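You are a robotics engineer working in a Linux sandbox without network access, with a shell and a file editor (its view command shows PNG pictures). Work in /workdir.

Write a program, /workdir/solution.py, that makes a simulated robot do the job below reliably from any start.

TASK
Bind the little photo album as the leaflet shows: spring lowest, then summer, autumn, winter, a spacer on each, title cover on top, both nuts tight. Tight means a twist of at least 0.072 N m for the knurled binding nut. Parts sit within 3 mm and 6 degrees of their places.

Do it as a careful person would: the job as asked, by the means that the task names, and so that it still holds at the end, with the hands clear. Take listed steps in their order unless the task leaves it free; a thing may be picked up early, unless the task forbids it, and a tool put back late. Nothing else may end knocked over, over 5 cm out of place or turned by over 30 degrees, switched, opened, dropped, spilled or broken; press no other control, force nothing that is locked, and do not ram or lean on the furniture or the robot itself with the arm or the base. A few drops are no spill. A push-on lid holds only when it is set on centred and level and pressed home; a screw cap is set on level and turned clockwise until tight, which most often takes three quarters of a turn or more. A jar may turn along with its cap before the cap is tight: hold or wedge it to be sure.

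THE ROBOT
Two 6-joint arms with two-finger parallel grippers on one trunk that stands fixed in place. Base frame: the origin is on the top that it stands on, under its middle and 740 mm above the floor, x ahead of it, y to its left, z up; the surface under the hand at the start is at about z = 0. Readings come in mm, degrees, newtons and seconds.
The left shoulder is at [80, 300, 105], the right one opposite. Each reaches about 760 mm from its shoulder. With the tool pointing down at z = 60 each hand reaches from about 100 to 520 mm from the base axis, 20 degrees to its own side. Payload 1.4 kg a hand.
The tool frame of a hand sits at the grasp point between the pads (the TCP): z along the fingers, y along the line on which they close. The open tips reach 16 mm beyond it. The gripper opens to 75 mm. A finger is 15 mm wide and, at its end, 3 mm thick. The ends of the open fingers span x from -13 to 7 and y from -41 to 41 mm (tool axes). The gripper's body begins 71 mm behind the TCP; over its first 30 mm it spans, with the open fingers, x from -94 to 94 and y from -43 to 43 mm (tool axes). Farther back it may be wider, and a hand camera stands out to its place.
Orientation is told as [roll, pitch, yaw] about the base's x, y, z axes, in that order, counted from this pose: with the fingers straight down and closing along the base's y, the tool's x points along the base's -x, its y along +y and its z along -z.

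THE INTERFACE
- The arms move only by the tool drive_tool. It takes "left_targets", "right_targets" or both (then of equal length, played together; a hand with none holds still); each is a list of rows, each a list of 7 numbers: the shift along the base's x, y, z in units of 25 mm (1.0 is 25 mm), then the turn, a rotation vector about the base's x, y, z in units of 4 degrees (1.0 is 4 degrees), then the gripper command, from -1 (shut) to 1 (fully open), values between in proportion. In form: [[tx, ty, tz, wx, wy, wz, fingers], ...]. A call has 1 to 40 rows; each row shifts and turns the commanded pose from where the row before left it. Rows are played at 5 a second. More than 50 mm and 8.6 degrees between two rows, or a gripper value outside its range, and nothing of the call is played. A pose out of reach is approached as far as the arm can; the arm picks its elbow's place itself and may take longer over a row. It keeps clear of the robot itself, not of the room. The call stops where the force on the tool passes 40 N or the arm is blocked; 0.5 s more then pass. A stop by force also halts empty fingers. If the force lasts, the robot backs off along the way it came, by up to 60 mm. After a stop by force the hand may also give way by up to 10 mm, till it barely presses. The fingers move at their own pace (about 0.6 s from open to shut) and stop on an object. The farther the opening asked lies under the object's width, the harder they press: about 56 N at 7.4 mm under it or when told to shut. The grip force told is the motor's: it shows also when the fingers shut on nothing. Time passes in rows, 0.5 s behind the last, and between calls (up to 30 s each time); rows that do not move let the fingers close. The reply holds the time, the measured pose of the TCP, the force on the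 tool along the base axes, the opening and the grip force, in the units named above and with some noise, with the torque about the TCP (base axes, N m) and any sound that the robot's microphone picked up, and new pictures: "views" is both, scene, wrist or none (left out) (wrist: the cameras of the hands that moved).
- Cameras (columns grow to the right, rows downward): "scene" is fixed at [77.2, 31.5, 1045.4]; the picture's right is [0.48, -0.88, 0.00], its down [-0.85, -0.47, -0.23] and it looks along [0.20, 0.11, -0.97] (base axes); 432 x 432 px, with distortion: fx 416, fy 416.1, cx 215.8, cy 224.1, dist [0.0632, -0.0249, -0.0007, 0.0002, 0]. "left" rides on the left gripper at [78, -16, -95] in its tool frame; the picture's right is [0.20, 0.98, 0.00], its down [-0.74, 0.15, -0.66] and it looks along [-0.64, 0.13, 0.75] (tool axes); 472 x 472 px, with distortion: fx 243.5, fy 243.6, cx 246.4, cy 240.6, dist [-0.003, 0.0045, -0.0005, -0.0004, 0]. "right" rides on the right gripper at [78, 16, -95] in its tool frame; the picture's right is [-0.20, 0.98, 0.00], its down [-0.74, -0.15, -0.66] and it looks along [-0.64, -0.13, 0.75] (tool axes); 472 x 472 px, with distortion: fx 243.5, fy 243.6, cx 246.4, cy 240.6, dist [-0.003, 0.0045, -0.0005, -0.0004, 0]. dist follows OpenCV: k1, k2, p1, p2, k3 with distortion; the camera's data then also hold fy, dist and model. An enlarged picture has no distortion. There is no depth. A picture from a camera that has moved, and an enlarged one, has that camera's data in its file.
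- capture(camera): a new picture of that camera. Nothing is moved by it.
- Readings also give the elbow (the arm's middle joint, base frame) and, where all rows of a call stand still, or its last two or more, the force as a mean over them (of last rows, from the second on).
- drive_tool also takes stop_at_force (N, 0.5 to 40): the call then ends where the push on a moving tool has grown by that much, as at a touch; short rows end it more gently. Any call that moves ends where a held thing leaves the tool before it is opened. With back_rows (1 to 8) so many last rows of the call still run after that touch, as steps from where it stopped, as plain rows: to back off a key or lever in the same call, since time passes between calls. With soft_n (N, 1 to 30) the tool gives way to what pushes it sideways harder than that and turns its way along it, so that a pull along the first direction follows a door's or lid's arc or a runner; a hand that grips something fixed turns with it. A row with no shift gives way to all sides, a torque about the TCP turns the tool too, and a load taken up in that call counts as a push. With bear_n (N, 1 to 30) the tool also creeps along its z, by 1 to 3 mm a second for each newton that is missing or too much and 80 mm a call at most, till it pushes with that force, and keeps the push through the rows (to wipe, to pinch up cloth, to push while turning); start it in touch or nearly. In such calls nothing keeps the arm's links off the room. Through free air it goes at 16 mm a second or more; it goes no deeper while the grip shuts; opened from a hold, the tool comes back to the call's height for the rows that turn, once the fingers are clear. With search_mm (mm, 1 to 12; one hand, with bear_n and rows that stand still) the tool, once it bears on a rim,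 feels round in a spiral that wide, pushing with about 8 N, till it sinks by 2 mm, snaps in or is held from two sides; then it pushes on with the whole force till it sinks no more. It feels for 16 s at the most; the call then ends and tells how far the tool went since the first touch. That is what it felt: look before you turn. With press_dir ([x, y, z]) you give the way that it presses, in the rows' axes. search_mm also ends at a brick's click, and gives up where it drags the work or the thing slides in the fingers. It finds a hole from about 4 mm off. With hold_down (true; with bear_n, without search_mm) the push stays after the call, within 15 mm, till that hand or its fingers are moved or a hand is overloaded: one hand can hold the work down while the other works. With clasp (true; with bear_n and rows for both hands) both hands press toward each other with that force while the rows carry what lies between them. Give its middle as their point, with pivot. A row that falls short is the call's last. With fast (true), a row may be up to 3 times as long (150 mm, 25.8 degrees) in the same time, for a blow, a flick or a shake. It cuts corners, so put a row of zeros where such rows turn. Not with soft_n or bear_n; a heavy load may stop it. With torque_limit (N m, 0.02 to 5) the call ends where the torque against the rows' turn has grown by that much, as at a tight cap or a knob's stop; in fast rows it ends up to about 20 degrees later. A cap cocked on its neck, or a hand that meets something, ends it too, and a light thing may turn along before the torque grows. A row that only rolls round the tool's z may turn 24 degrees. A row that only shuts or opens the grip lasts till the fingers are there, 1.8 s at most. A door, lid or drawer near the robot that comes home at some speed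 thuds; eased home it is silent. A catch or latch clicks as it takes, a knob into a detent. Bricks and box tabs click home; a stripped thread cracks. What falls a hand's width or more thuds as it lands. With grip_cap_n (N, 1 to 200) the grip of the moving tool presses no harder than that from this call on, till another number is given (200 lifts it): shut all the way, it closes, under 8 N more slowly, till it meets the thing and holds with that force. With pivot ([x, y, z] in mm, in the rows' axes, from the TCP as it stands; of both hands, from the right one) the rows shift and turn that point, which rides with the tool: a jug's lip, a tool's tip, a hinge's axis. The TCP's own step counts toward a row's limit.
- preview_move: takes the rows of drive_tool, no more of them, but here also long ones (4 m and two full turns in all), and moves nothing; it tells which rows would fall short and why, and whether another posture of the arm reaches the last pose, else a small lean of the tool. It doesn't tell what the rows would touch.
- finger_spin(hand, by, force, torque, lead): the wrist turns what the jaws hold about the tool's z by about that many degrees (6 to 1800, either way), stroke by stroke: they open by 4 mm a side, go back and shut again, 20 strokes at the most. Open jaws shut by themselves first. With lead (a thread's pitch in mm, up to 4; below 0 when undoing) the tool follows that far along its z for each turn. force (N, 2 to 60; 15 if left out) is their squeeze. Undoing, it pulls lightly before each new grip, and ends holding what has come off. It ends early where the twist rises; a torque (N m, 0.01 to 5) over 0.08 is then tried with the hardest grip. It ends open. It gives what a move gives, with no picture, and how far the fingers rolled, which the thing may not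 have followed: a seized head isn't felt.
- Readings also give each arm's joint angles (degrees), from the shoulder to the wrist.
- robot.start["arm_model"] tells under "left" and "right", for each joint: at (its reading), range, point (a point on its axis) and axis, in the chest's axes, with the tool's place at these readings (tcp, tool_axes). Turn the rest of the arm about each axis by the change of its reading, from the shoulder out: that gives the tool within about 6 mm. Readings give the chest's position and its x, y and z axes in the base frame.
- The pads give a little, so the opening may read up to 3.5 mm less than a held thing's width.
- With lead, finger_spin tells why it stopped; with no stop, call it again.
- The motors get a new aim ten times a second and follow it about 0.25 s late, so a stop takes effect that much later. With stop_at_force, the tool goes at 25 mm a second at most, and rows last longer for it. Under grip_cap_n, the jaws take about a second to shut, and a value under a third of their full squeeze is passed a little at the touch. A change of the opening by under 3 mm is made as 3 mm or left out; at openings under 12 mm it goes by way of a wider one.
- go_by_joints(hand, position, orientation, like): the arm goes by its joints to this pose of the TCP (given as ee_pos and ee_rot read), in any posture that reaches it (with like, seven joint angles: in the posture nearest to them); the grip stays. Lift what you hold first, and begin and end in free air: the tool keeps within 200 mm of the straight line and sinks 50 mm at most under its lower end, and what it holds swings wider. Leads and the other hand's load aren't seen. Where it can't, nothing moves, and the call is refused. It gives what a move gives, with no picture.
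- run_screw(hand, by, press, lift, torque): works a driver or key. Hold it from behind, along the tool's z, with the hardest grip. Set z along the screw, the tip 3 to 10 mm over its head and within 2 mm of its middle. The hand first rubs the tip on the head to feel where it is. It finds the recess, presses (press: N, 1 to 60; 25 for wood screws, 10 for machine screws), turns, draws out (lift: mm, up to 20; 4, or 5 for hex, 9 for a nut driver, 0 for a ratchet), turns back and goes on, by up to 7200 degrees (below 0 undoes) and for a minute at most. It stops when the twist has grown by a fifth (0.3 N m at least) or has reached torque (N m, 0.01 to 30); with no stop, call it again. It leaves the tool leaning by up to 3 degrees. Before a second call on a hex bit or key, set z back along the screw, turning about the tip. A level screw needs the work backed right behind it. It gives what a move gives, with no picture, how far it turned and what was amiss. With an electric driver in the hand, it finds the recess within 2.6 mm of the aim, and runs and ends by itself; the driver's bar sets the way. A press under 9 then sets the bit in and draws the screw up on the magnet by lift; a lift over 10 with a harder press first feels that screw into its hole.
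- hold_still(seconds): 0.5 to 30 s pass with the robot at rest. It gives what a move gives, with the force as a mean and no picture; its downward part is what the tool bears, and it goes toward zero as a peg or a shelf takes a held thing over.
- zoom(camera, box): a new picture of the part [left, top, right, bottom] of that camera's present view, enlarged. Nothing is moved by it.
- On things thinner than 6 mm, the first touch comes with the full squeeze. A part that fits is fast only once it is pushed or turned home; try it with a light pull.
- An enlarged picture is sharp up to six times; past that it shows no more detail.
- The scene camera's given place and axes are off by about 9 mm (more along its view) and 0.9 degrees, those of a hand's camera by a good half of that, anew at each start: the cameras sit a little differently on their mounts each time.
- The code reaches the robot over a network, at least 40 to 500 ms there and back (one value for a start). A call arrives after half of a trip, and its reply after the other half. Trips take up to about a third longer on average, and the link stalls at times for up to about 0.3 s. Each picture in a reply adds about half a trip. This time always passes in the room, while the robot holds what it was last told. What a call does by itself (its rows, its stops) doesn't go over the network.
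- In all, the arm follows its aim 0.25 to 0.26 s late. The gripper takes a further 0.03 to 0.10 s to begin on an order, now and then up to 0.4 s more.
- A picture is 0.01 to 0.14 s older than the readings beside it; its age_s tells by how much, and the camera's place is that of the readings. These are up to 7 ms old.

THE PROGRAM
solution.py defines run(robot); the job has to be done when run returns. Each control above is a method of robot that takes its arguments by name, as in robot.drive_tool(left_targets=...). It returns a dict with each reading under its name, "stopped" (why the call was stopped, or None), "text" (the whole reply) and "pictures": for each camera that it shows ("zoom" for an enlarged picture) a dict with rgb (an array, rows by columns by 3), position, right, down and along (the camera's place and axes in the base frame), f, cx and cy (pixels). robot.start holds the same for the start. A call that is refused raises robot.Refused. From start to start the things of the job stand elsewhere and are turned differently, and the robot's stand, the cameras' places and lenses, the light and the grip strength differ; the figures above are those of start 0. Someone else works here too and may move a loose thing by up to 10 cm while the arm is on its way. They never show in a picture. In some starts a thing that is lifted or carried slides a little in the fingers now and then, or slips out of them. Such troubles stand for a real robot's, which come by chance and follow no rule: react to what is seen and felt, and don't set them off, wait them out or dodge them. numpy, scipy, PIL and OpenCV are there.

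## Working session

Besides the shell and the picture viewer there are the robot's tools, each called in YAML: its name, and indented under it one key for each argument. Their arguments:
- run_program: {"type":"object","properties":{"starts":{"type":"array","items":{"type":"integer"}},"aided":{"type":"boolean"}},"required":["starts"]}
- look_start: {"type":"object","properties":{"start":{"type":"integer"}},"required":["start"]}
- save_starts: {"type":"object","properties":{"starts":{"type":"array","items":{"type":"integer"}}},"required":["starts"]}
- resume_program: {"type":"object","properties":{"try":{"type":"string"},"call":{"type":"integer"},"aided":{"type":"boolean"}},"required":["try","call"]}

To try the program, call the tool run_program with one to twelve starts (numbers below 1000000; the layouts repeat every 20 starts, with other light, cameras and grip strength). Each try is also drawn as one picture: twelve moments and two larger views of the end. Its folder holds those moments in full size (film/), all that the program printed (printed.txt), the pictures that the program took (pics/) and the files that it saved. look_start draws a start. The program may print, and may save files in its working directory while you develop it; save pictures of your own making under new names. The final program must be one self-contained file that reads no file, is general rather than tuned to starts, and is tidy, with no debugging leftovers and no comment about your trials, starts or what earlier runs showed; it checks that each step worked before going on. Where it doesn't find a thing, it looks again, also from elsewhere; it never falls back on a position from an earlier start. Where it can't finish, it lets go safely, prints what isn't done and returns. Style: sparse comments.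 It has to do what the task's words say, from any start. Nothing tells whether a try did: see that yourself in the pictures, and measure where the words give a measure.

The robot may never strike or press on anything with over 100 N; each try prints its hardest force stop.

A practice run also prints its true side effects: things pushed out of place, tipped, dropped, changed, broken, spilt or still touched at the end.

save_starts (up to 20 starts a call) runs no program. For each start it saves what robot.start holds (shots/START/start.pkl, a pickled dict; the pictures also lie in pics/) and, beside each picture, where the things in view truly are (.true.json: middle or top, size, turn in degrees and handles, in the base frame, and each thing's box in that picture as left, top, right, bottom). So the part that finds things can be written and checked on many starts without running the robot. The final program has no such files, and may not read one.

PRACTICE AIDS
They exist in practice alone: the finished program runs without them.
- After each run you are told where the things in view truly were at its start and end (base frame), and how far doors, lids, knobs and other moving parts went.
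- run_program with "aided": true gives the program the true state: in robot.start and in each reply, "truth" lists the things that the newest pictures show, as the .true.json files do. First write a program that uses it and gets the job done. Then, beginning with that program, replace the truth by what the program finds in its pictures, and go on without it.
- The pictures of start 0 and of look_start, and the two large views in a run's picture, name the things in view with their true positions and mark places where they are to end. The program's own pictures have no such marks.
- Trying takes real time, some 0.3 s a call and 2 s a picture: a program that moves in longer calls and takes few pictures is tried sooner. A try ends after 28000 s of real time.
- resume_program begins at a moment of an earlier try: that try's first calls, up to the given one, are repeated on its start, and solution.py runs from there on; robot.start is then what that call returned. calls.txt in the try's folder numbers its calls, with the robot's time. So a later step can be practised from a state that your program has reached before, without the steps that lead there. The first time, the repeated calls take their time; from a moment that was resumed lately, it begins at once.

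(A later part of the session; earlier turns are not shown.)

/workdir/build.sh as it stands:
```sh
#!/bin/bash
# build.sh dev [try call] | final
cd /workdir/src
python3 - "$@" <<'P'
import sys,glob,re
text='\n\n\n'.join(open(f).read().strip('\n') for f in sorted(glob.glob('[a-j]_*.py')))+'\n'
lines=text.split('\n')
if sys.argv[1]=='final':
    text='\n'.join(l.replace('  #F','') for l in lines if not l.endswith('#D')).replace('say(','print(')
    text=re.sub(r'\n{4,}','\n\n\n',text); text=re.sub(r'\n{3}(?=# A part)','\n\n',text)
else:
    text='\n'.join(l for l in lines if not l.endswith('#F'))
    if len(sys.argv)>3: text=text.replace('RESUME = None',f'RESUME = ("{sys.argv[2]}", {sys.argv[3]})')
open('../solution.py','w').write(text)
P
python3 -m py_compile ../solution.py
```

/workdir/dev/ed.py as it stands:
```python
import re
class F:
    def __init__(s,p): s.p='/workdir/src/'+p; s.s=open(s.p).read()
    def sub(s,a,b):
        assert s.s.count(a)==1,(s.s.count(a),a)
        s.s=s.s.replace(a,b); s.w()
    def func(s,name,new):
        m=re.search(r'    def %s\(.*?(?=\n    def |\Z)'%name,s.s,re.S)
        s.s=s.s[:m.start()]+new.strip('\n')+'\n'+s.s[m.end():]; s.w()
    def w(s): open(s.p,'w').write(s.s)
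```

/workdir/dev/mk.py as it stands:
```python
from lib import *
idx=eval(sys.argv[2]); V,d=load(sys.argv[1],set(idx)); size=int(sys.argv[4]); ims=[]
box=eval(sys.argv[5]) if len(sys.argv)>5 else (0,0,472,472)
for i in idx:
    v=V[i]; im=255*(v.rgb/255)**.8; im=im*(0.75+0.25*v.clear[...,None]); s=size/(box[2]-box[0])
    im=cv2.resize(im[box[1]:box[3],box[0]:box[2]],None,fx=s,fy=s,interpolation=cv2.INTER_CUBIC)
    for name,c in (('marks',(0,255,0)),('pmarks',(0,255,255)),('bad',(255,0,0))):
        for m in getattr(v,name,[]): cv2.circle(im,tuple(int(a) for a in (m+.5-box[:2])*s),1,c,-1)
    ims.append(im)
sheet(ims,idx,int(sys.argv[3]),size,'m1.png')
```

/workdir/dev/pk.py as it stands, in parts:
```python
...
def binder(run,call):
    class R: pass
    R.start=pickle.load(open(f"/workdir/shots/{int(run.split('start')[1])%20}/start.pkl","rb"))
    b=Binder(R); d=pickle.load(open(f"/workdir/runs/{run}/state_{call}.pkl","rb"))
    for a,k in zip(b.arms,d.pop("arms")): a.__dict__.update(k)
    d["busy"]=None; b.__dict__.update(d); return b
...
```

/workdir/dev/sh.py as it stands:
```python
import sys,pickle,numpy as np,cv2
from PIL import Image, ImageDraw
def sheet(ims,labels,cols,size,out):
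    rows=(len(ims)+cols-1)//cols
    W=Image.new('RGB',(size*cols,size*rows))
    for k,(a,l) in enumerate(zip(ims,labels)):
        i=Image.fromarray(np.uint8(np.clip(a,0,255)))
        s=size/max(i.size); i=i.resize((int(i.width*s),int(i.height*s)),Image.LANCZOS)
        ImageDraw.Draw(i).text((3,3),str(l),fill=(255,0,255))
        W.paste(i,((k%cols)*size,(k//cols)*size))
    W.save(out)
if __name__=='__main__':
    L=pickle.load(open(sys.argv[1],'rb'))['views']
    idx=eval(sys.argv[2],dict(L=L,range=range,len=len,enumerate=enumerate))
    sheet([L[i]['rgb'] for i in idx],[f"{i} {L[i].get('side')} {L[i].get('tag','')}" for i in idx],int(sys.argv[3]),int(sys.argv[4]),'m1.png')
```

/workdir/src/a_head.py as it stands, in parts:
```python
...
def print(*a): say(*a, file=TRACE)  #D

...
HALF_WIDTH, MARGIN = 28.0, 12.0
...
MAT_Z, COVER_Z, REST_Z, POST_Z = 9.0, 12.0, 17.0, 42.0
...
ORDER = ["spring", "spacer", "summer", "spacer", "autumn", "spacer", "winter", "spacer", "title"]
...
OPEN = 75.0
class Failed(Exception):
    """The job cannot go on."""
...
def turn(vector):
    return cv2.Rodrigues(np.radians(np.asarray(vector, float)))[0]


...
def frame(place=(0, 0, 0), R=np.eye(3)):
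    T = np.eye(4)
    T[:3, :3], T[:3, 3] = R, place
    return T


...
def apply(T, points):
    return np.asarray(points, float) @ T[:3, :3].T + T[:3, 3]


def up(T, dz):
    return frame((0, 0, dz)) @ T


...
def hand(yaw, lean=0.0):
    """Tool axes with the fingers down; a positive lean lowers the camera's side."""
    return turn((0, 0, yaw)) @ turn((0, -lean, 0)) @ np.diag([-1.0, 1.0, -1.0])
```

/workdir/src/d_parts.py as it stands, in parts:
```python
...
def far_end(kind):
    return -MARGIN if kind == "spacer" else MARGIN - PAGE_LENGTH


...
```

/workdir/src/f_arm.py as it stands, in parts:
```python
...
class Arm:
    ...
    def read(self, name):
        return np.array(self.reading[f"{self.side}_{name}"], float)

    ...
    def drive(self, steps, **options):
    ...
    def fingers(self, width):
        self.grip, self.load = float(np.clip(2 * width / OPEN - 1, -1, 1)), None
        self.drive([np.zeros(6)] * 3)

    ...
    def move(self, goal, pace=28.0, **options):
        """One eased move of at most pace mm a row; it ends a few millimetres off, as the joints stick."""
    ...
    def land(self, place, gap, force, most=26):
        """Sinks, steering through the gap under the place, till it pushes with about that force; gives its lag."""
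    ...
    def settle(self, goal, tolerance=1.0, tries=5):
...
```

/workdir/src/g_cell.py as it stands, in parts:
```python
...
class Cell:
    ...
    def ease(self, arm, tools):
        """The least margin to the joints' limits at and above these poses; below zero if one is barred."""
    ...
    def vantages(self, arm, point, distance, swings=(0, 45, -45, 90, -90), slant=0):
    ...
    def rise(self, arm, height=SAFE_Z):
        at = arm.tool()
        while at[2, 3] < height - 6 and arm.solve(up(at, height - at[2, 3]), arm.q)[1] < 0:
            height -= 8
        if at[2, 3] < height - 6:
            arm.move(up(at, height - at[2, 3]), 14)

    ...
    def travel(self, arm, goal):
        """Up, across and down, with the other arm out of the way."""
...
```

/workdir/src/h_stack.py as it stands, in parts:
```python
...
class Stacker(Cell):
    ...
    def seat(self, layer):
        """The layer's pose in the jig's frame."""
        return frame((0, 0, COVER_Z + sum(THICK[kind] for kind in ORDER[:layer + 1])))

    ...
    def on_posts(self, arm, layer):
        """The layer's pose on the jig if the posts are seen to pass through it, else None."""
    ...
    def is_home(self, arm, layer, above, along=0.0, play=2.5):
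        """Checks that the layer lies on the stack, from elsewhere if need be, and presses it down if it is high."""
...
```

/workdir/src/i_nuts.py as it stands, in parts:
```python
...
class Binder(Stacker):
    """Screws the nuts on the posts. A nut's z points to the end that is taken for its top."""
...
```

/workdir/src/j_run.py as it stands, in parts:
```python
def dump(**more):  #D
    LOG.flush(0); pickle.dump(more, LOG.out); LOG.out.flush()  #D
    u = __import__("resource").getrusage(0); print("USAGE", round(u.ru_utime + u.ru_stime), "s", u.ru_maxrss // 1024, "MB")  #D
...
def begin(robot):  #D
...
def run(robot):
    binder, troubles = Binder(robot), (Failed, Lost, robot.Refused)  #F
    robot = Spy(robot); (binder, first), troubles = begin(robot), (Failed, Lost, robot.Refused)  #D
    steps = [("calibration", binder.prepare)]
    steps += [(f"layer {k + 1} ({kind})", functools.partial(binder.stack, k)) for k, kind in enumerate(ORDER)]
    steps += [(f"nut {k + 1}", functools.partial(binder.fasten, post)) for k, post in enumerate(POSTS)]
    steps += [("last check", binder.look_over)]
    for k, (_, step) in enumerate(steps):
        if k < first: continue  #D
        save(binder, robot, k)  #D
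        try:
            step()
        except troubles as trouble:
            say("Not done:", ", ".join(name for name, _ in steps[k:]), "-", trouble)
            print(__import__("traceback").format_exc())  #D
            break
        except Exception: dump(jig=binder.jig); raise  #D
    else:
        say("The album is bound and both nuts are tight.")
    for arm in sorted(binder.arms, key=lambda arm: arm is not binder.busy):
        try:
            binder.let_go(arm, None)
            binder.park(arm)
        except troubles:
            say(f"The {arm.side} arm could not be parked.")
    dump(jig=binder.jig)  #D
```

View /workdir/dev/m1.png

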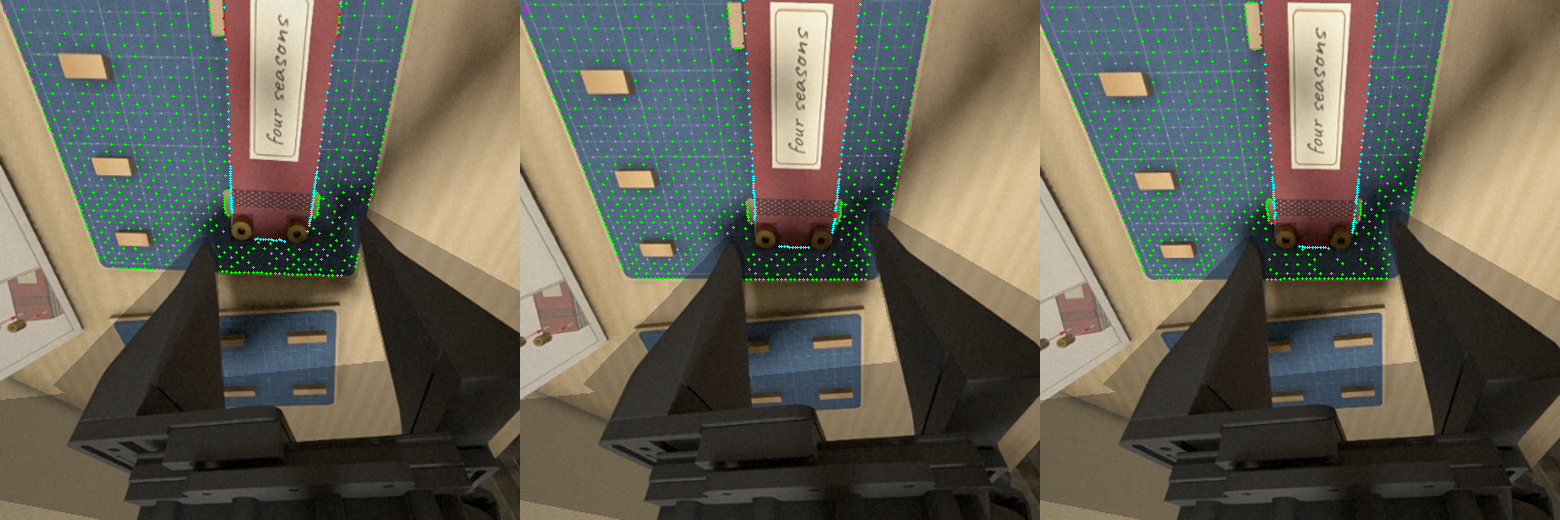

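```bash
cd /workdir && cat > /tmp/e2.py <<'E'
import sys; sys.path.insert(0,'/workdir/dev')
from ed import F
f=F('h_stack.py')
f.func('press','''    def see_layer(self, arm, layer, above, along=0.0):
        """As on_posts, from where the hand is if it is above the stack, and from elsewhere if need be."""
        others = self.vantages(arm, apply(self.jig, (0, along, 25)), 190, (0, 60, -60))[:2]
        for pose in [None] * above + others:
            if pose is not None:
                self.travel(arm, pose)
            seen = self.on_posts(arm, layer)
            if seen is not None:
                return seen
        return None

    def press(self, arm, point):
        """Pushes lightly on a point of the jig's frame with the shut fingers."""
        tools = [self.jig @ frame(point, hand(yaw)) @ frame((4, 0, 0)) for yaw in (0, 30, -30, 60, -60)]
        tool = max(tools, key=lambda tool: self.ease(arm, [tool]))
        self.travel(arm, up(tool, POST_Z + 20 - tool[2, 3]))
        arm.fingers(0)
        arm.settle(up(tool, 6), 1.5)
        lag = arm.land(tool[:3, 3], 0, 4)
        arm.drive([[0, 0, lag / 2, 0, 0, 0]] * 2)
        arm.move(up(arm.tool(), POST_Z + 20 - tool[2, 3]), 8)
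        arm.fingers(68)
''')
f.func('is_home','''    def is_home(self, arm, layer, above):
        """Checks that the layer lies on the stack, and presses it down if it is high."""
        for presses in range(3):
            seen = self.see_layer(arm, layer, above or presses > 0)
            if seen is None:
                break
            print("   height", (seen - self.seat(layer))[2, 3])  #D
            if (seen - self.seat(layer))[2, 3] < 2.5 + (presses == 2):
                return True
            self.press(arm, seen[:3, 3])
        return False
''')
f=F('i_nuts.py')
f.func('look_over','''    def push_aside(self, arm, point, by):
        """Straddles the album at a point of its cover and shifts it along the jig's x with one finger."""
        grips = [frame(point - [0, 0, 7], hand(yaw, lean)) for yaw in (90, -90) for lean in (0, 15)]
        tool = self.jig @ max(grips, key=lambda grip: min(self.ease(arm, [self.jig @ grip]), 10))
        arm.grip = 2 * 68 / OPEN - 1
        self.travel(arm, up(tool, 25))
        arm.settle(up(tool, 12), 1.5)
        arm.settle(tool, 1.5)
        way = by + np.sign(by) * (arm.read("grip_width") / 2 - HALF_WIDTH)
        arm.settle(frame(way * self.jig[:3, 0]) @ tool, 0.8)
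        arm.settle(frame(by * self.jig[:3, 0]) @ tool, 2)
        self.rise(arm)

    def look_over(self):
        """Turning the nuts may swing the album's far end onto a block; it is pushed back till it drops."""
        arm, last = self.busy, len(ORDER) - 1
        for pushes in range(4):
            seen = self.see_layer(arm, last, False, -50)
            if seen is None:
                raise Failed("the cover is not seen in its place")
            end = apply(seen, (0, -100, 0))
            print("   height", end[2] - self.seat(last)[2, 3], end[0])  #D
            if end[2] < self.seat(last)[2, 3] + 1.1 or abs(end[0]) < 1:
                return
            if pushes < 3:
                self.push_aside(arm, end, -end[0] - np.sign(end[0]) * (1 + pushes))
        raise Failed("the album does not lie flat")
''')
E
python3 /tmp/e2.py && ./build.sh dev 030_start27 703
```

```text
(no output)
```

resume_program:
  try: "030_start27"
  call: 703

```text
start 27: the program ran to its end; ended at 1791 s after 27 calls; force stops 0; side effects: none; picture: runs/043_start27/film.png
truly, at the start (base frame, mm): green album page middle [323.0, -344.0, 20.0], turned -88.0 degrees; spacer strip middle [417.0, -12.0, 19.0], turned -90.0 degrees; yellow album page middle [430.0, 168.0, 20.0], turned -83.0 degrees; spacer strip middle [417.0, -70.0, 19.0], turned -90.0 degrees; orange album page middle [410.0, -341.0, 20.0], turned -88.0 degrees; spacer strip middle [417.0, -128.0, 19.0], turned -90.0 degrees; blue album page middle [344.0, 158.0, 20.0], turned -83.0 degrees; spacer strip middle [417.0, -186.0, 19.0], turned -90.0 degrees; title cover middle [258.0, 148.0, 19.0], turned -83.0 degrees; knurled binding nut middle [227.0, -302.0, 15.0], turned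 -54.0 degrees; blue craft board middle [344.0, 158.0, 9.0], turned -83.0 degrees; blue craft board middle [323.0, -344.0, 9.0], turned -88.0 degrees; blue craft board middle [342.0, -99.0, 9.0], turned -90.0 degrees; back cover middle [302.0, -99.0, 26.0], turned -90.0 degrees; leaflet middle [607.0, -99.0, 133.0], turned -90.0 degrees
truly, at the end (base frame, mm): green album page middle [302.0, -99.0, 16.0], turned -91.0 degrees; yellow album page middle [302.0, -99.0, 21.0], turned -91.0 degrees; blue album page middle [302.0, -99.0, 31.0], turned -91.0 degrees; title cover middle [302.0, -99.0, 35.0], turned -91.0 degrees; knurled binding nut middle [284.0, -36.0, 41.0], turned 104.0 degrees; knurled binding nut middle [322.0, -36.0, 41.0], turned 21.0 degrees; blue craft board middle [323.0, -344.0, 9.0], turned -88.0 degrees; blue craft board middle [344.0, 158.0, 9.0], turned -83.0 degrees; blue craft board middle [342.0, -98.0, 9.0], turned -90.0 degrees
The album is bound and both nuts are tight.
```

```bash
cd /workdir && cat runs/043_start27/trace.txt | cut -c1-150 | head -40; cd dev; python3 mk.py ../runs/043_start27/log.pkl "[0,1]" 2 700
```

```text
STATE 703 12
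   jig 0 ([260, 236], [101, 46], 0.96, 0.1) [ 0.41 -0.65  0.83 -0.2  -0.01 -0.2 ]
   seated 0 ([1.0, 1.0], 0.1) [-0.52 -0.04 -0.28 -1.11  0.13 -1.92]
   height 1.6650545751575905 -3.8754542887734775
      settle [-0.09 -0.59 14.4 ] [ 0.35  0.22 -0.04]
      settle [0.45 0.88 4.47] [ 0.47 -0.08  0.05]
      settle [-0.01  0.14  0.46] [-0.03 -0.13 -0.04]
      settle [-0.01  0.14 12.46] [-0.03 -0.13 -0.04]
      settle [ 0.56 -0.46  2.55] [ 0.08 -0.22 -0.14]
      settle [-0.66 -0.03  1.  ] [-0.04 -0.03 -0.03]
      settle [-11.54  -0.13   1.  ] [-0.04 -0.03 -0.03]
      settle [-5.19 -0.22 -1.84] [-0.24  0.08 -0.13]
      settle [-1.64 -0.43 -0.78] [-0.36  0.39 -0.22]
      settle [-1.54 -0.24 -0.72] [ 0.02  0.64 -0.02]
      settle [-1.59  0.03 -0.62] [-0.07  0.52 -0.02]
      settle [ 4.79 -0.3  -0.52] [-0.07  0.53 -0.02]
      settle [3.83 0.39 0.61] [0.06 0.13 0.07]
      settle [3.46 0.48 0.19] [ 0.23 -0.66  0.24]
      settle [1.54 0.63 0.79] [ 0.13 -0.8  -0.16]
   jig 1 ([262, 236], [107, 45], 0.97, 0.09) [-0.85  0.62  0.86 -0.17  0.04  0.07]
   seated 1 ([1.0, 0.98], 0.1) [-0.07 -0.54 -0.39 -1.23  0.08 -0.33]
   height 1.7556459693646929 -0.6516548994967911
   detour [117. 118. 118. 119. 120. 120. 121. 122. 122. 111. 100.  89.  79.  70.  61.  52.  44.  36.  29.  22.  16.  11.   6.   2.  -1.  -4.  -6.  -7.
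  46.]
USAGE 1 s 111 MB
```

View /workdir/dev/m1.png

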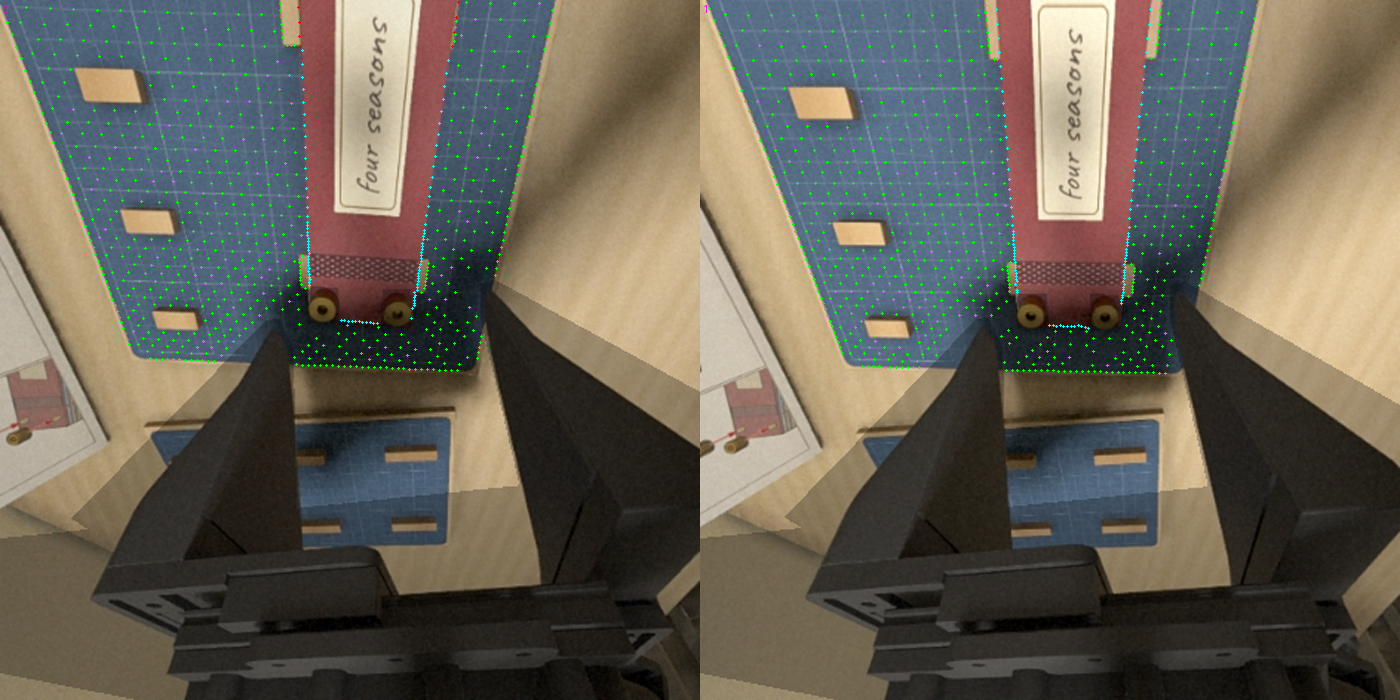

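```bash
cd /workdir && cat > /tmp/e3.py <<'E'
import sys; sys.path.insert(0,'/workdir/dev')
from ed import F
f=F('i_nuts.py')
f.func('look_over','''    def look_over(self):
        """Turning the nuts may swing the album's far end onto a block; it is pushed back till it drops."""
        arm, last, side = self.busy, len(ORDER) - 1, 1.0
        for pushes in range(4):
            seen = self.see_layer(arm, last, False, -50)
            if seen is None:
                raise Failed("the cover is not seen in its place")
            end = apply(seen, (0, -100, 0))
            print("   height", end[2] - self.seat(last)[2, 3], end[0])  #D
            if end[2] < self.seat(last)[2, 3] + 1.1:
                return
            if pushes < 3:
                side = side if abs(end[0]) < 1 else -np.sign(end[0])
                self.push_aside(arm, end, 2.5 * side - end[0])
        raise Failed("the album does not lie flat")
''')
E
python3 /tmp/e3.py && ./build.sh dev 030_start27 703
```

```text
(no output)
```

resume_program:
  try: "030_start27"
  call: 703

```text
start 27: the program ran to its end; ended at 1856 s after 67 calls; force stops 0; side effects: none; picture: runs/044_start27/film.png
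truly, at the start (base frame, mm): green album page middle [323.0, -344.0, 20.0], turned -88.0 degrees; spacer strip middle [417.0, -12.0, 19.0], turned -90.0 degrees; yellow album page middle [430.0, 168.0, 20.0], turned -83.0 degrees; spacer strip middle [417.0, -70.0, 19.0], turned -90.0 degrees; orange album page middle [410.0, -341.0, 20.0], turned -88.0 degrees; spacer strip middle [417.0, -128.0, 19.0], turned -90.0 degrees; blue album page middle [344.0, 158.0, 20.0], turned -83.0 degrees; spacer strip middle [417.0, -186.0, 19.0], turned -90.0 degrees; title cover middle [258.0, 148.0, 19.0], turned -83.0 degrees; knurled binding nut middle [227.0, -302.0, 15.0], turned -54.0 degrees; blue craft board middle [344.0, 158.0, 9.0], turned -83.0 degrees; blue craft board middle [323.0, -344.0, 9.0], turned -88.0 degrees; blue craft board middle [342.0, -99.0, 9.0], turned -90.0 degrees; back cover middle [302.0, -99.0, 26.0], turned -90.0 degrees; leaflet middle [607.0, -99.0, 133.0], turned -90.0 degrees
truly, at the end (base frame, mm): green album page middle [302.0, -99.0, 16.0], turned -91.0 degrees; yellow album page middle [302.0, -99.0, 21.0], turned -91.0 degrees; blue album page middle [302.0, -99.0, 31.0], turned -91.0 degrees; title cover middle [302.0, -99.0, 35.0], turned -90.0 degrees; knurled binding nut middle [284.0, -36.0, 41.0], turned 104.0 degrees; knurled binding nut middle [322.0, -36.0, 41.0], turned 21.0 degrees; blue craft board middle [323.0, -344.0, 9.0], turned -88.0 degrees; blue craft board middle [344.0, 158.0, 9.0], turned -83.0 degrees; blue craft board middle [343.0, -98.0, 9.0], turned -90.0 degrees
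Not done: last check - the album does not lie flat
```

```bash
cd /workdir && cat runs/044_start27/trace.txt | cut -c1-150 | grep -v settle | head -20; cd dev; python3 - <<'E'
from sh import sheet
import numpy as np
from PIL import Image
im=Image.open('/workdir/runs/044_start27/film.png'); print(im.size)
import glob
print(sorted(glob.glob('/workdir/runs/044_start27/film/*')))
E
```

```text
STATE 703 12
   jig 0 ([256, 236], [100, 47], 0.95, 0.1) [ 0.34 -0.58  0.78 -0.16  0.05 -0.21]
   seated 0 ([0.97, 1.0], 0.12) [-0.54 -0.09 -0.31 -1.21 -0.07 -1.92]
   height 1.808216226144772 -3.8880439211774696
   jig 1 ([260, 236], [107, 46], 0.96, 0.1) [-0.54  0.47  0.88 -0.17  0.01  0.02]
   seated 1 ([0.99, 1.0], 0.11) [-0.05 -0.26 -0.47 -1.19  0.23 -0.34]
   height 1.6111012076550466 -0.6430989881340212
   jig 2 ([267, 237], [104, 46], 0.96, 0.1) [-0.51  0.87  0.82 -0.14  0.02  0.05]
   seated 2 ([0.97, 0.92], 0.09) [-0.05 -0.32 -0.27 -1.15  0.   -0.3 ]
   height 1.7396536777299545 -0.5804096831155485
   jig 3 ([261, 239], [106, 46], 0.96, 0.09) [-0.61  0.57  0.91 -0.14 -0.03  0.14]
   seated 3 ([0.99, 0.91], 0.09) [-0.08 -0.43 -0.32 -1.16  0.09 -0.26]
   height 1.7103988766259377 -0.5389359657799988
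Traceback (most recent call last):
  File "solution.py", line 1778, in run
    step()
    ~~~~^^
  File "solution.py", line 1739, in look_over
    raise Failed("the album does not lie flat")
<run_path>.Failed: the album does not lie flat
(1280, 1000)
['/workdir/runs/044_start27/film/00_1735s.png', '/workdir/runs/044_start27/film/01_1735s.png', '/workdir/runs/044_start27/film/02_1735s.png', '/workdir/runs/044_start27/film/03_1827s.png', '/workdir/runs/044_start27/film/04_1827s.png', '/workdir/runs/044_start27/film/05_1827s.png', '/workdir/runs/044_start27/film/06_1827s.png', '/workdir/runs/044_start27/film/07_1827s.png', '/workdir/runs/044_start27/film/08_1827s.png', '/workdir/runs/044_start27/film/09_1856s.png', '/workdir/runs/044_start27/film/10_1856s.png', '/workdir/runs/044_start27/film/11_1856s.png']
```

```bash
cd /workdir && cat > /tmp/e4.py <<'E'
import sys; sys.path.insert(0,'/workdir/dev')
from ed import F
f=F('i_nuts.py')
f.func('push_aside','''    def shove(self, arm, edge, heading, by):
        """Pushes the album along by a point of its cover's edge, with the shut fingers' front or side."""
        way = turn((0, 0, heading))[:, 0]
        tools = [self.jig @ frame(edge - 12 * way - [0, 0, 6], hand(heading + yaw)) for yaw in (180, 90, -90)]
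        tool = max(tools, key=lambda tool: min(self.ease(arm, [tool]), 10))
        self.travel(arm, up(tool, 25))
        arm.fingers(0)
        arm.settle(up(tool, 12), 1.5)
        arm.settle(tool, 1.5)
        arm.settle(frame((5 + by) * self.jig[:3, :3] @ way) @ tool, 0.8)
        arm.settle(tool, 2)
        self.rise(arm)
        arm.fingers(OPEN)
''')
f.func('look_over','''    def look_over(self):
        """Turning the nuts may swing the album's far end onto a block; it is pushed back till it drops."""
        arm, last = self.busy, len(ORDER) - 1
        for pushes in range(5):
            seen = self.see_layer(arm, last, False, -50)
            if seen is None:
                raise Failed("the cover is not seen in its place")
            aside, _, z = apply(seen, (0, -100, 0))
            print("   height", z - self.seat(last)[2, 3], aside)  #D
            if z < self.seat(last)[2, 3] + 1.1:
                return
            if pushes == 4:
                raise Failed("the album does not lie flat")
            if abs(aside) > 1.2:
                edge = np.copysign(HALF_WIDTH, aside), -100, 0
                self.shove(arm, apply(seen, edge), 180 * (aside > 0), abs(aside) + 2)
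            else:
                self.shove(arm, apply(seen, (0, far_end("title"), 0)), 90, 2 + 0.5 * pushes)
''')
E
python3 /tmp/e4.py && ./build.sh dev 030_start27 703
```

```text
(no output)
```

resume_program:
  try: "030_start27"
  call: 703

```text
start 27: the program ran to its end; ended at 1886 s after 78 calls; force stops 0; side effects: none; picture: runs/045_start27/film.png
truly, at the start (base frame, mm): green album page middle [323.0, -344.0, 20.0], turned -88.0 degrees; spacer strip middle [417.0, -12.0, 19.0], turned -90.0 degrees; yellow album page middle [430.0, 168.0, 20.0], turned -83.0 degrees; spacer strip middle [417.0, -70.0, 19.0], turned -90.0 degrees; orange album page middle [410.0, -341.0, 20.0], turned -88.0 degrees; spacer strip middle [417.0, -128.0, 19.0], turned -90.0 degrees; blue album page middle [344.0, 158.0, 20.0], turned -83.0 degrees; spacer strip middle [417.0, -186.0, 19.0], turned -90.0 degrees; title cover middle [258.0, 148.0, 19.0], turned -83.0 degrees; knurled binding nut middle [227.0, -302.0, 15.0], turned -54.0 degrees; blue craft board middle [344.0, 158.0, 9.0], turned -83.0 degrees; blue craft board middle [323.0, -344.0, 9.0], turned -88.0 degrees; blue craft board middle [342.0, -99.0, 9.0], turned -90.0 degrees; back cover middle [302.0, -99.0, 26.0], turned -90.0 degrees; leaflet middle [607.0, -99.0, 133.0], turned -90.0 degrees
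truly, at the end (base frame, mm): green album page middle [301.0, -99.0, 16.0], turned -91.0 degrees; yellow album page middle [301.0, -99.0, 21.0], turned -91.0 degrees; blue album page middle [301.0, -99.0, 31.0], turned -91.0 degrees; title cover middle [301.0, -99.0, 35.0], turned -91.0 degrees; knurled binding nut middle [284.0, -36.0, 41.0], turned 103.0 degrees; knurled binding nut middle [322.0, -36.0, 41.0], turned 21.0 degrees; blue craft board middle [323.0, -344.0, 9.0], turned -88.0 degrees; blue craft board middle [344.0, 158.0, 9.0], turned -83.0 degrees; blue craft board middle [342.0, -98.0, 9.0], turned -90.0 degrees
Not done: last check - the album does not lie flat
```

```bash
cd /workdir && cat runs/045_start27/trace.txt | cut -c1-150 | head -60
```

```text
STATE 703 12
   jig 0 ([260, 236], [101, 46], 0.96, 0.1) [ 0.41 -0.65  0.83 -0.2  -0.01 -0.2 ]
   seated 0 ([1.0, 1.0], 0.1) [-0.52 -0.04 -0.28 -1.11  0.13 -1.92]
   height 1.6650545751575905 -3.8754542887734775
      settle [-0.06 -0.22 13.43] [ 0.53 -0.02 -0.44]
      settle [-0.63 -0.91  4.63] [ 0.03 -0.06 -0.23]
      settle [-0.14 -0.02  1.54] [ 0.03 -0.06 -0.23]
      settle [0.14 0.31 1.33] [ 0.13 -0.05 -0.23]
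      settle [ 0.14  0.31 13.33] [ 0.13 -0.05 -0.23]
      settle [0.71 1.09 1.33] [ 0.24 -0.15 -0.24]
      settle [ 0.47 -0.49  0.19] [0.02 0.06 0.17]
      settle [-10.41  -0.59   0.19] [0.02 0.06 0.17]
      settle [-4.39 -1.29 -1.25] [-0.18  0.18  0.18]
      settle [-1.48 -0.94 -0.72] [-0.29  0.29  0.18]
      settle [-0.98 -0.32 -0.12] [-0.29  0.29  0.18]
      settle [-0.67  0.02 -0.14] [-0.18  0.19 -0.12]
      settle [10.2   0.13 -0.14] [-0.18  0.19 -0.12]
      settle [ 5.58  0.77 -1.23] [ 0.14 -0.12 -0.14]
      settle [ 1.6  -0.17  0.21] [ 0.34 -0.22 -0.14]
   jig 1 ([264, 229], [102, 46], 0.96, 0.09) [-0.98  0.61  0.88 -0.17  0.05  0.11]
   seated 1 ([1, 1], 0.11) [-0.31  0.12 -0.19 -1.35  0.08 -1.35]
   height 2.1627555040790156 -2.6677022523256135
      settle [-0.54  1.13 14.03] [ 0.63 -0.1  -0.15]
      settle [0.29 0.96 5.  ] [ 0.43 -0.01 -0.14]
      settle [ 0.41 -1.27  0.89] [-0.07 -0.05 -0.13]
      settle [ 0.09 -0.79 -0.2 ] [-0.08  0.05 -0.13]
      settle [ 0.09 -0.79 11.8 ] [-0.08  0.05 -0.13]
      settle [ 0.19 -0.43  2.41] [-0.07 -0.06 -0.13]
      settle [0.59 0.42 1.07] [ 0.14 -0.14 -0.14]
      settle [-9.08  0.32  1.07] [ 0.14 -0.14 -0.14]
      settle [-4.11 -0.16 -2.79] [-0.29  0.26 -0.22]
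      settle [-0.84 -0.14 -0.85] [-0.08  0.11  0.17]
      settle [-0.32  0.28  0.14] [-0.07  0.01  0.17]
      settle [9.35 0.37 0.14] [-0.07  0.01  0.17]
      settle [ 5.35 -0.02  0.61] [0.03 0.   0.37]
      settle [ 0.43  0.03 -0.14] [-0.19  0.14 -0.02]
   jig 2 ([266, 238], [103, 45], 0.96, 0.11) [-0.91  0.36  0.96 -0.24  0.03  0.08]
   seated 2 ([1.0, 0.98], 0.1) [-0.21 -0.15 -0.02 -1.36 -0.01 -1.17]
   height 2.3570236500629136 -2.2432016899003493
      settle [ 0.6   0.18 13.02] [ 0.44 -0.1  -0.14]
      settle [ 0.15 -0.2   3.06] [ 0.33 -0.01 -0.14]
      settle [0.43 0.82 1.05] [ 0.43 -0.01 -0.14]
      settle [ 0.43  0.82 13.05] [ 0.43 -0.01 -0.14]
      settle [-0.13 -0.58  3.58] [-0.17 -0.06 -0.13]
      settle [-0.62 -0.31  0.28] [-0.17 -0.07 -0.13]
      settle [-9.87 -0.4   0.28] [-0.17 -0.07 -0.13]
      settle [-3.89 -0.57 -1.36] [-0.28  0.16 -0.22]
      settle [ 0.42 -0.92 -0.2 ] [-0.08  0.12  0.07]
      settle [ 0.13 -0.63 -0.1 ] [-0.08  0.12  0.07]
      settle [ 9.37 -0.54 -0.1 ] [-0.08  0.12  0.07]
      settle [ 3.9   0.78 -0.38] [-0.19  0.17  0.18]
      settle [0.99 1.   0.31] [-0.19  0.15  0.18]
   jig 3 ([270, 241], [104, 46], 0.97, 0.09) [-0.76  0.8   1.01 -0.18 -0.    0.05]
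   seated 3 ([1.0, 0.9], 0.1) [-0.07 -0.39 -0.16 -1.13 -0.1  -0.76]
   height 1.8098637957898447 -1.4046314507089914
      settle [-0.3   0.51 14.01] [ 0.34 -0.22 -0.24]
      settle [0.09 0.13 3.97] [ 0.56 -0.4  -0.25]
      settle [-0.85 -0.28 -0.74] [-0.09  0.26  0.08]
      settle [-0.85 -0.28 11.26] [-0.09  0.26  0.08]
      settle [0.51 0.23 3.46] [0.01 0.18 0.17]
```

```bash
cd /workdir && cat > /tmp/e5.py <<'E'
import sys; sys.path.insert(0,'/workdir/dev')
from ed import F
f=F('i_nuts.py')
f.sub("with the shut fingers' front or side.","with the side of the shut fingers.")
f.sub("edge - 12 * way - [0, 0, 6], hand(heading + yaw)) for yaw in (180, 90, -90)]","edge - 9 * way - [0, 0, 6], hand(heading + yaw)) for yaw in (90, -90)]")
f.sub("frame((5 + by) * self.jig","frame((6.5 + by) * self.jig")
E
python3 /tmp/e5.py && ./build.sh dev 030_start27 703
```

```text
(no output)
```

resume_program:
  try: "030_start27"
  call: 703

```text
start 27: the program ran to its end; ended at 1874 s after 67 calls; force stops 0; side effects: none; picture: runs/046_start27/film.png
truly, at the start (base frame, mm): green album page middle [323.0, -344.0, 20.0], turned -88.0 degrees; spacer strip middle [417.0, -12.0, 19.0], turned -90.0 degrees; yellow album page middle [430.0, 168.0, 20.0], turned -83.0 degrees; spacer strip middle [417.0, -70.0, 19.0], turned -90.0 degrees; orange album page middle [410.0, -341.0, 20.0], turned -88.0 degrees; spacer strip middle [417.0, -128.0, 19.0], turned -90.0 degrees; blue album page middle [344.0, 158.0, 20.0], turned -83.0 degrees; spacer strip middle [417.0, -186.0, 19.0], turned -90.0 degrees; title cover middle [258.0, 148.0, 19.0], turned -83.0 degrees; knurled binding nut middle [227.0, -302.0, 15.0], turned -54.0 degrees;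 blue craft board middle [344.0, 158.0, 9.0], turned -83.0 degrees; blue craft board middle [323.0, -344.0, 9.0], turned -88.0 degrees; blue craft board middle [342.0, -99.0, 9.0], turned -90.0 degrees; back cover middle [302.0, -99.0, 26.0], turned -90.0 degrees; leaflet middle [607.0, -99.0, 133.0], turned -90.0 degrees
truly, at the end (base frame, mm): green album page middle [302.0, -98.0, 14.0], turned -91.0 degrees; yellow album page middle [302.0, -98.0, 19.0], turned -91.0 degrees; blue album page middle [302.0, -98.0, 29.0], turned -91.0 degrees; title cover middle [302.0, -98.0, 33.0], turned -91.0 degrees; knurled binding nut middle [284.0, -35.0, 41.0], turned 104.0 degrees; knurled binding nut middle [322.0, -35.0, 41.0], turned 21.0 degrees; blue craft board middle [323.0, -344.0, 9.0], turned -88.0 degrees; blue craft board middle [344.0, 158.0, 9.0], turned -83.0 degrees; blue craft board middle [342.0, -98.0, 9.0], turned -90.0 degrees
The album is bound and both nuts are tight.
```

```bash
cd /workdir && grep -v settle runs/046_start27/trace.txt | cut -c1-150 | head -30
```

```text
STATE 703 12
   jig 0 ([260, 236], [101, 46], 0.96, 0.1) [ 0.41 -0.65  0.83 -0.2  -0.01 -0.2 ]
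   seated 0 ([1.0, 1.0], 0.1) [-0.52 -0.04 -0.28 -1.11  0.13 -1.92]
   height 1.6650545751575905 -3.8754542887734775
   jig 1 ([266, 234], [107, 48], 0.96, 0.11) [-0.93  0.53  0.84 -0.23  0.04  0.16]
   seated 1 ([1, 1], 0.13) [-0.07 -0.07 -0.74 -1.39 -0.21 -0.33]
   height 1.682575015322847 -0.6428083678654086
   jig 2 ([268, 242], [107, 45], 0.97, 0.1) [-0.89  0.61  0.76 -0.17  0.03  0.04]
   seated 2 ([1.0, 0.92], 0.09) [-0.08 -0.03 -0.18 -1.18  0.25 -0.28]
   height 1.8822262933824518 -0.5705110833774836
   jig 3 ([266, 235], [103, 48], 0.96, 0.09) [-1.03  0.62  0.95 -0.17  0.04  0.1 ]
   seated 3 ([1, 1], 0.1) [-0.11  0.7  -0.72 -0.28 -0.03 -0.34]
   height -0.2319623600176186 -0.7104424660454504
   detour [116. 117. 117. 118. 119. 119. 120. 121. 122. 111. 100.  89.  79.  70.  61.  52.  44.  36.  29.  23.  17.  11.   6.   2.  -1.  -4.  -6.  -7.
  46.]
USAGE 2 s 118 MB
```

```bash
cd /workdir && cat > /tmp/e6.py <<'E'
import sys; sys.path.insert(0,'/workdir/dev')
from ed import F
f=F('i_nuts.py')
f.sub("90, 2 + 0.5 * pushes)","90, 3.5)")
f=F('j_run.py')
f.sub("    binder, troubles = Binder(robot), (Failed, Lost, robot.Refused)  #F","    binder = Binder(robot)  #F")
f.sub("(binder, first), troubles = begin(robot), (Failed, Lost, robot.Refused)  #D","binder, first = begin(robot)  #D")
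f.sub("        except troubles as trouble:\n","        except Exception as trouble:\n")
f.sub("        except Exception: dump(jig=binder.jig); raise  #D\n","")
f.sub("        except troubles:\n","        except (Lost, robot.Refused):\n")
E
python3 /tmp/e6.py && ./build.sh final && tail -28 solution.py && wc -l solution.py && python3 -m pyflakes solution.py 2>&1 | head; awk 'length>120' solution.py | wc -l; ./build.sh dev
```

```text
                raise Failed("the album does not lie flat")
            if abs(aside) > 1.2:
                edge = np.copysign(HALF_WIDTH, aside), -100, 0
                self.shove(arm, apply(seen, edge), 180 * (aside > 0), abs(aside) + 2)
            else:
                self.shove(arm, apply(seen, (0, far_end("title"), 0)), 90, 3.5)


def run(robot):
    binder = Binder(robot)
    steps = [("calibration", binder.prepare)]
    steps += [(f"layer {k + 1} ({kind})", functools.partial(binder.stack, k)) for k, kind in enumerate(ORDER)]
    steps += [(f"nut {k + 1}", functools.partial(binder.fasten, post)) for k, post in enumerate(POSTS)]
    steps += [("last check", binder.look_over)]
    for k, (_, step) in enumerate(steps):
        try:
            step()
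        except Exception as trouble:
            print("Not done:", ", ".join(name for name, _ in steps[k:]), "-", trouble)
            break
    else:
        print("The album is bound and both nuts are tight.")
    for arm in sorted(binder.arms, key=lambda arm: arm is not binder.busy):
        try:
            binder.let_go(arm, None)
            binder.park(arm)
        except (Lost, robot.Refused):
            print(f"The {arm.side} arm could not be parked.")
1692 solution.py
python3.13: No module named pyflakes
2
```

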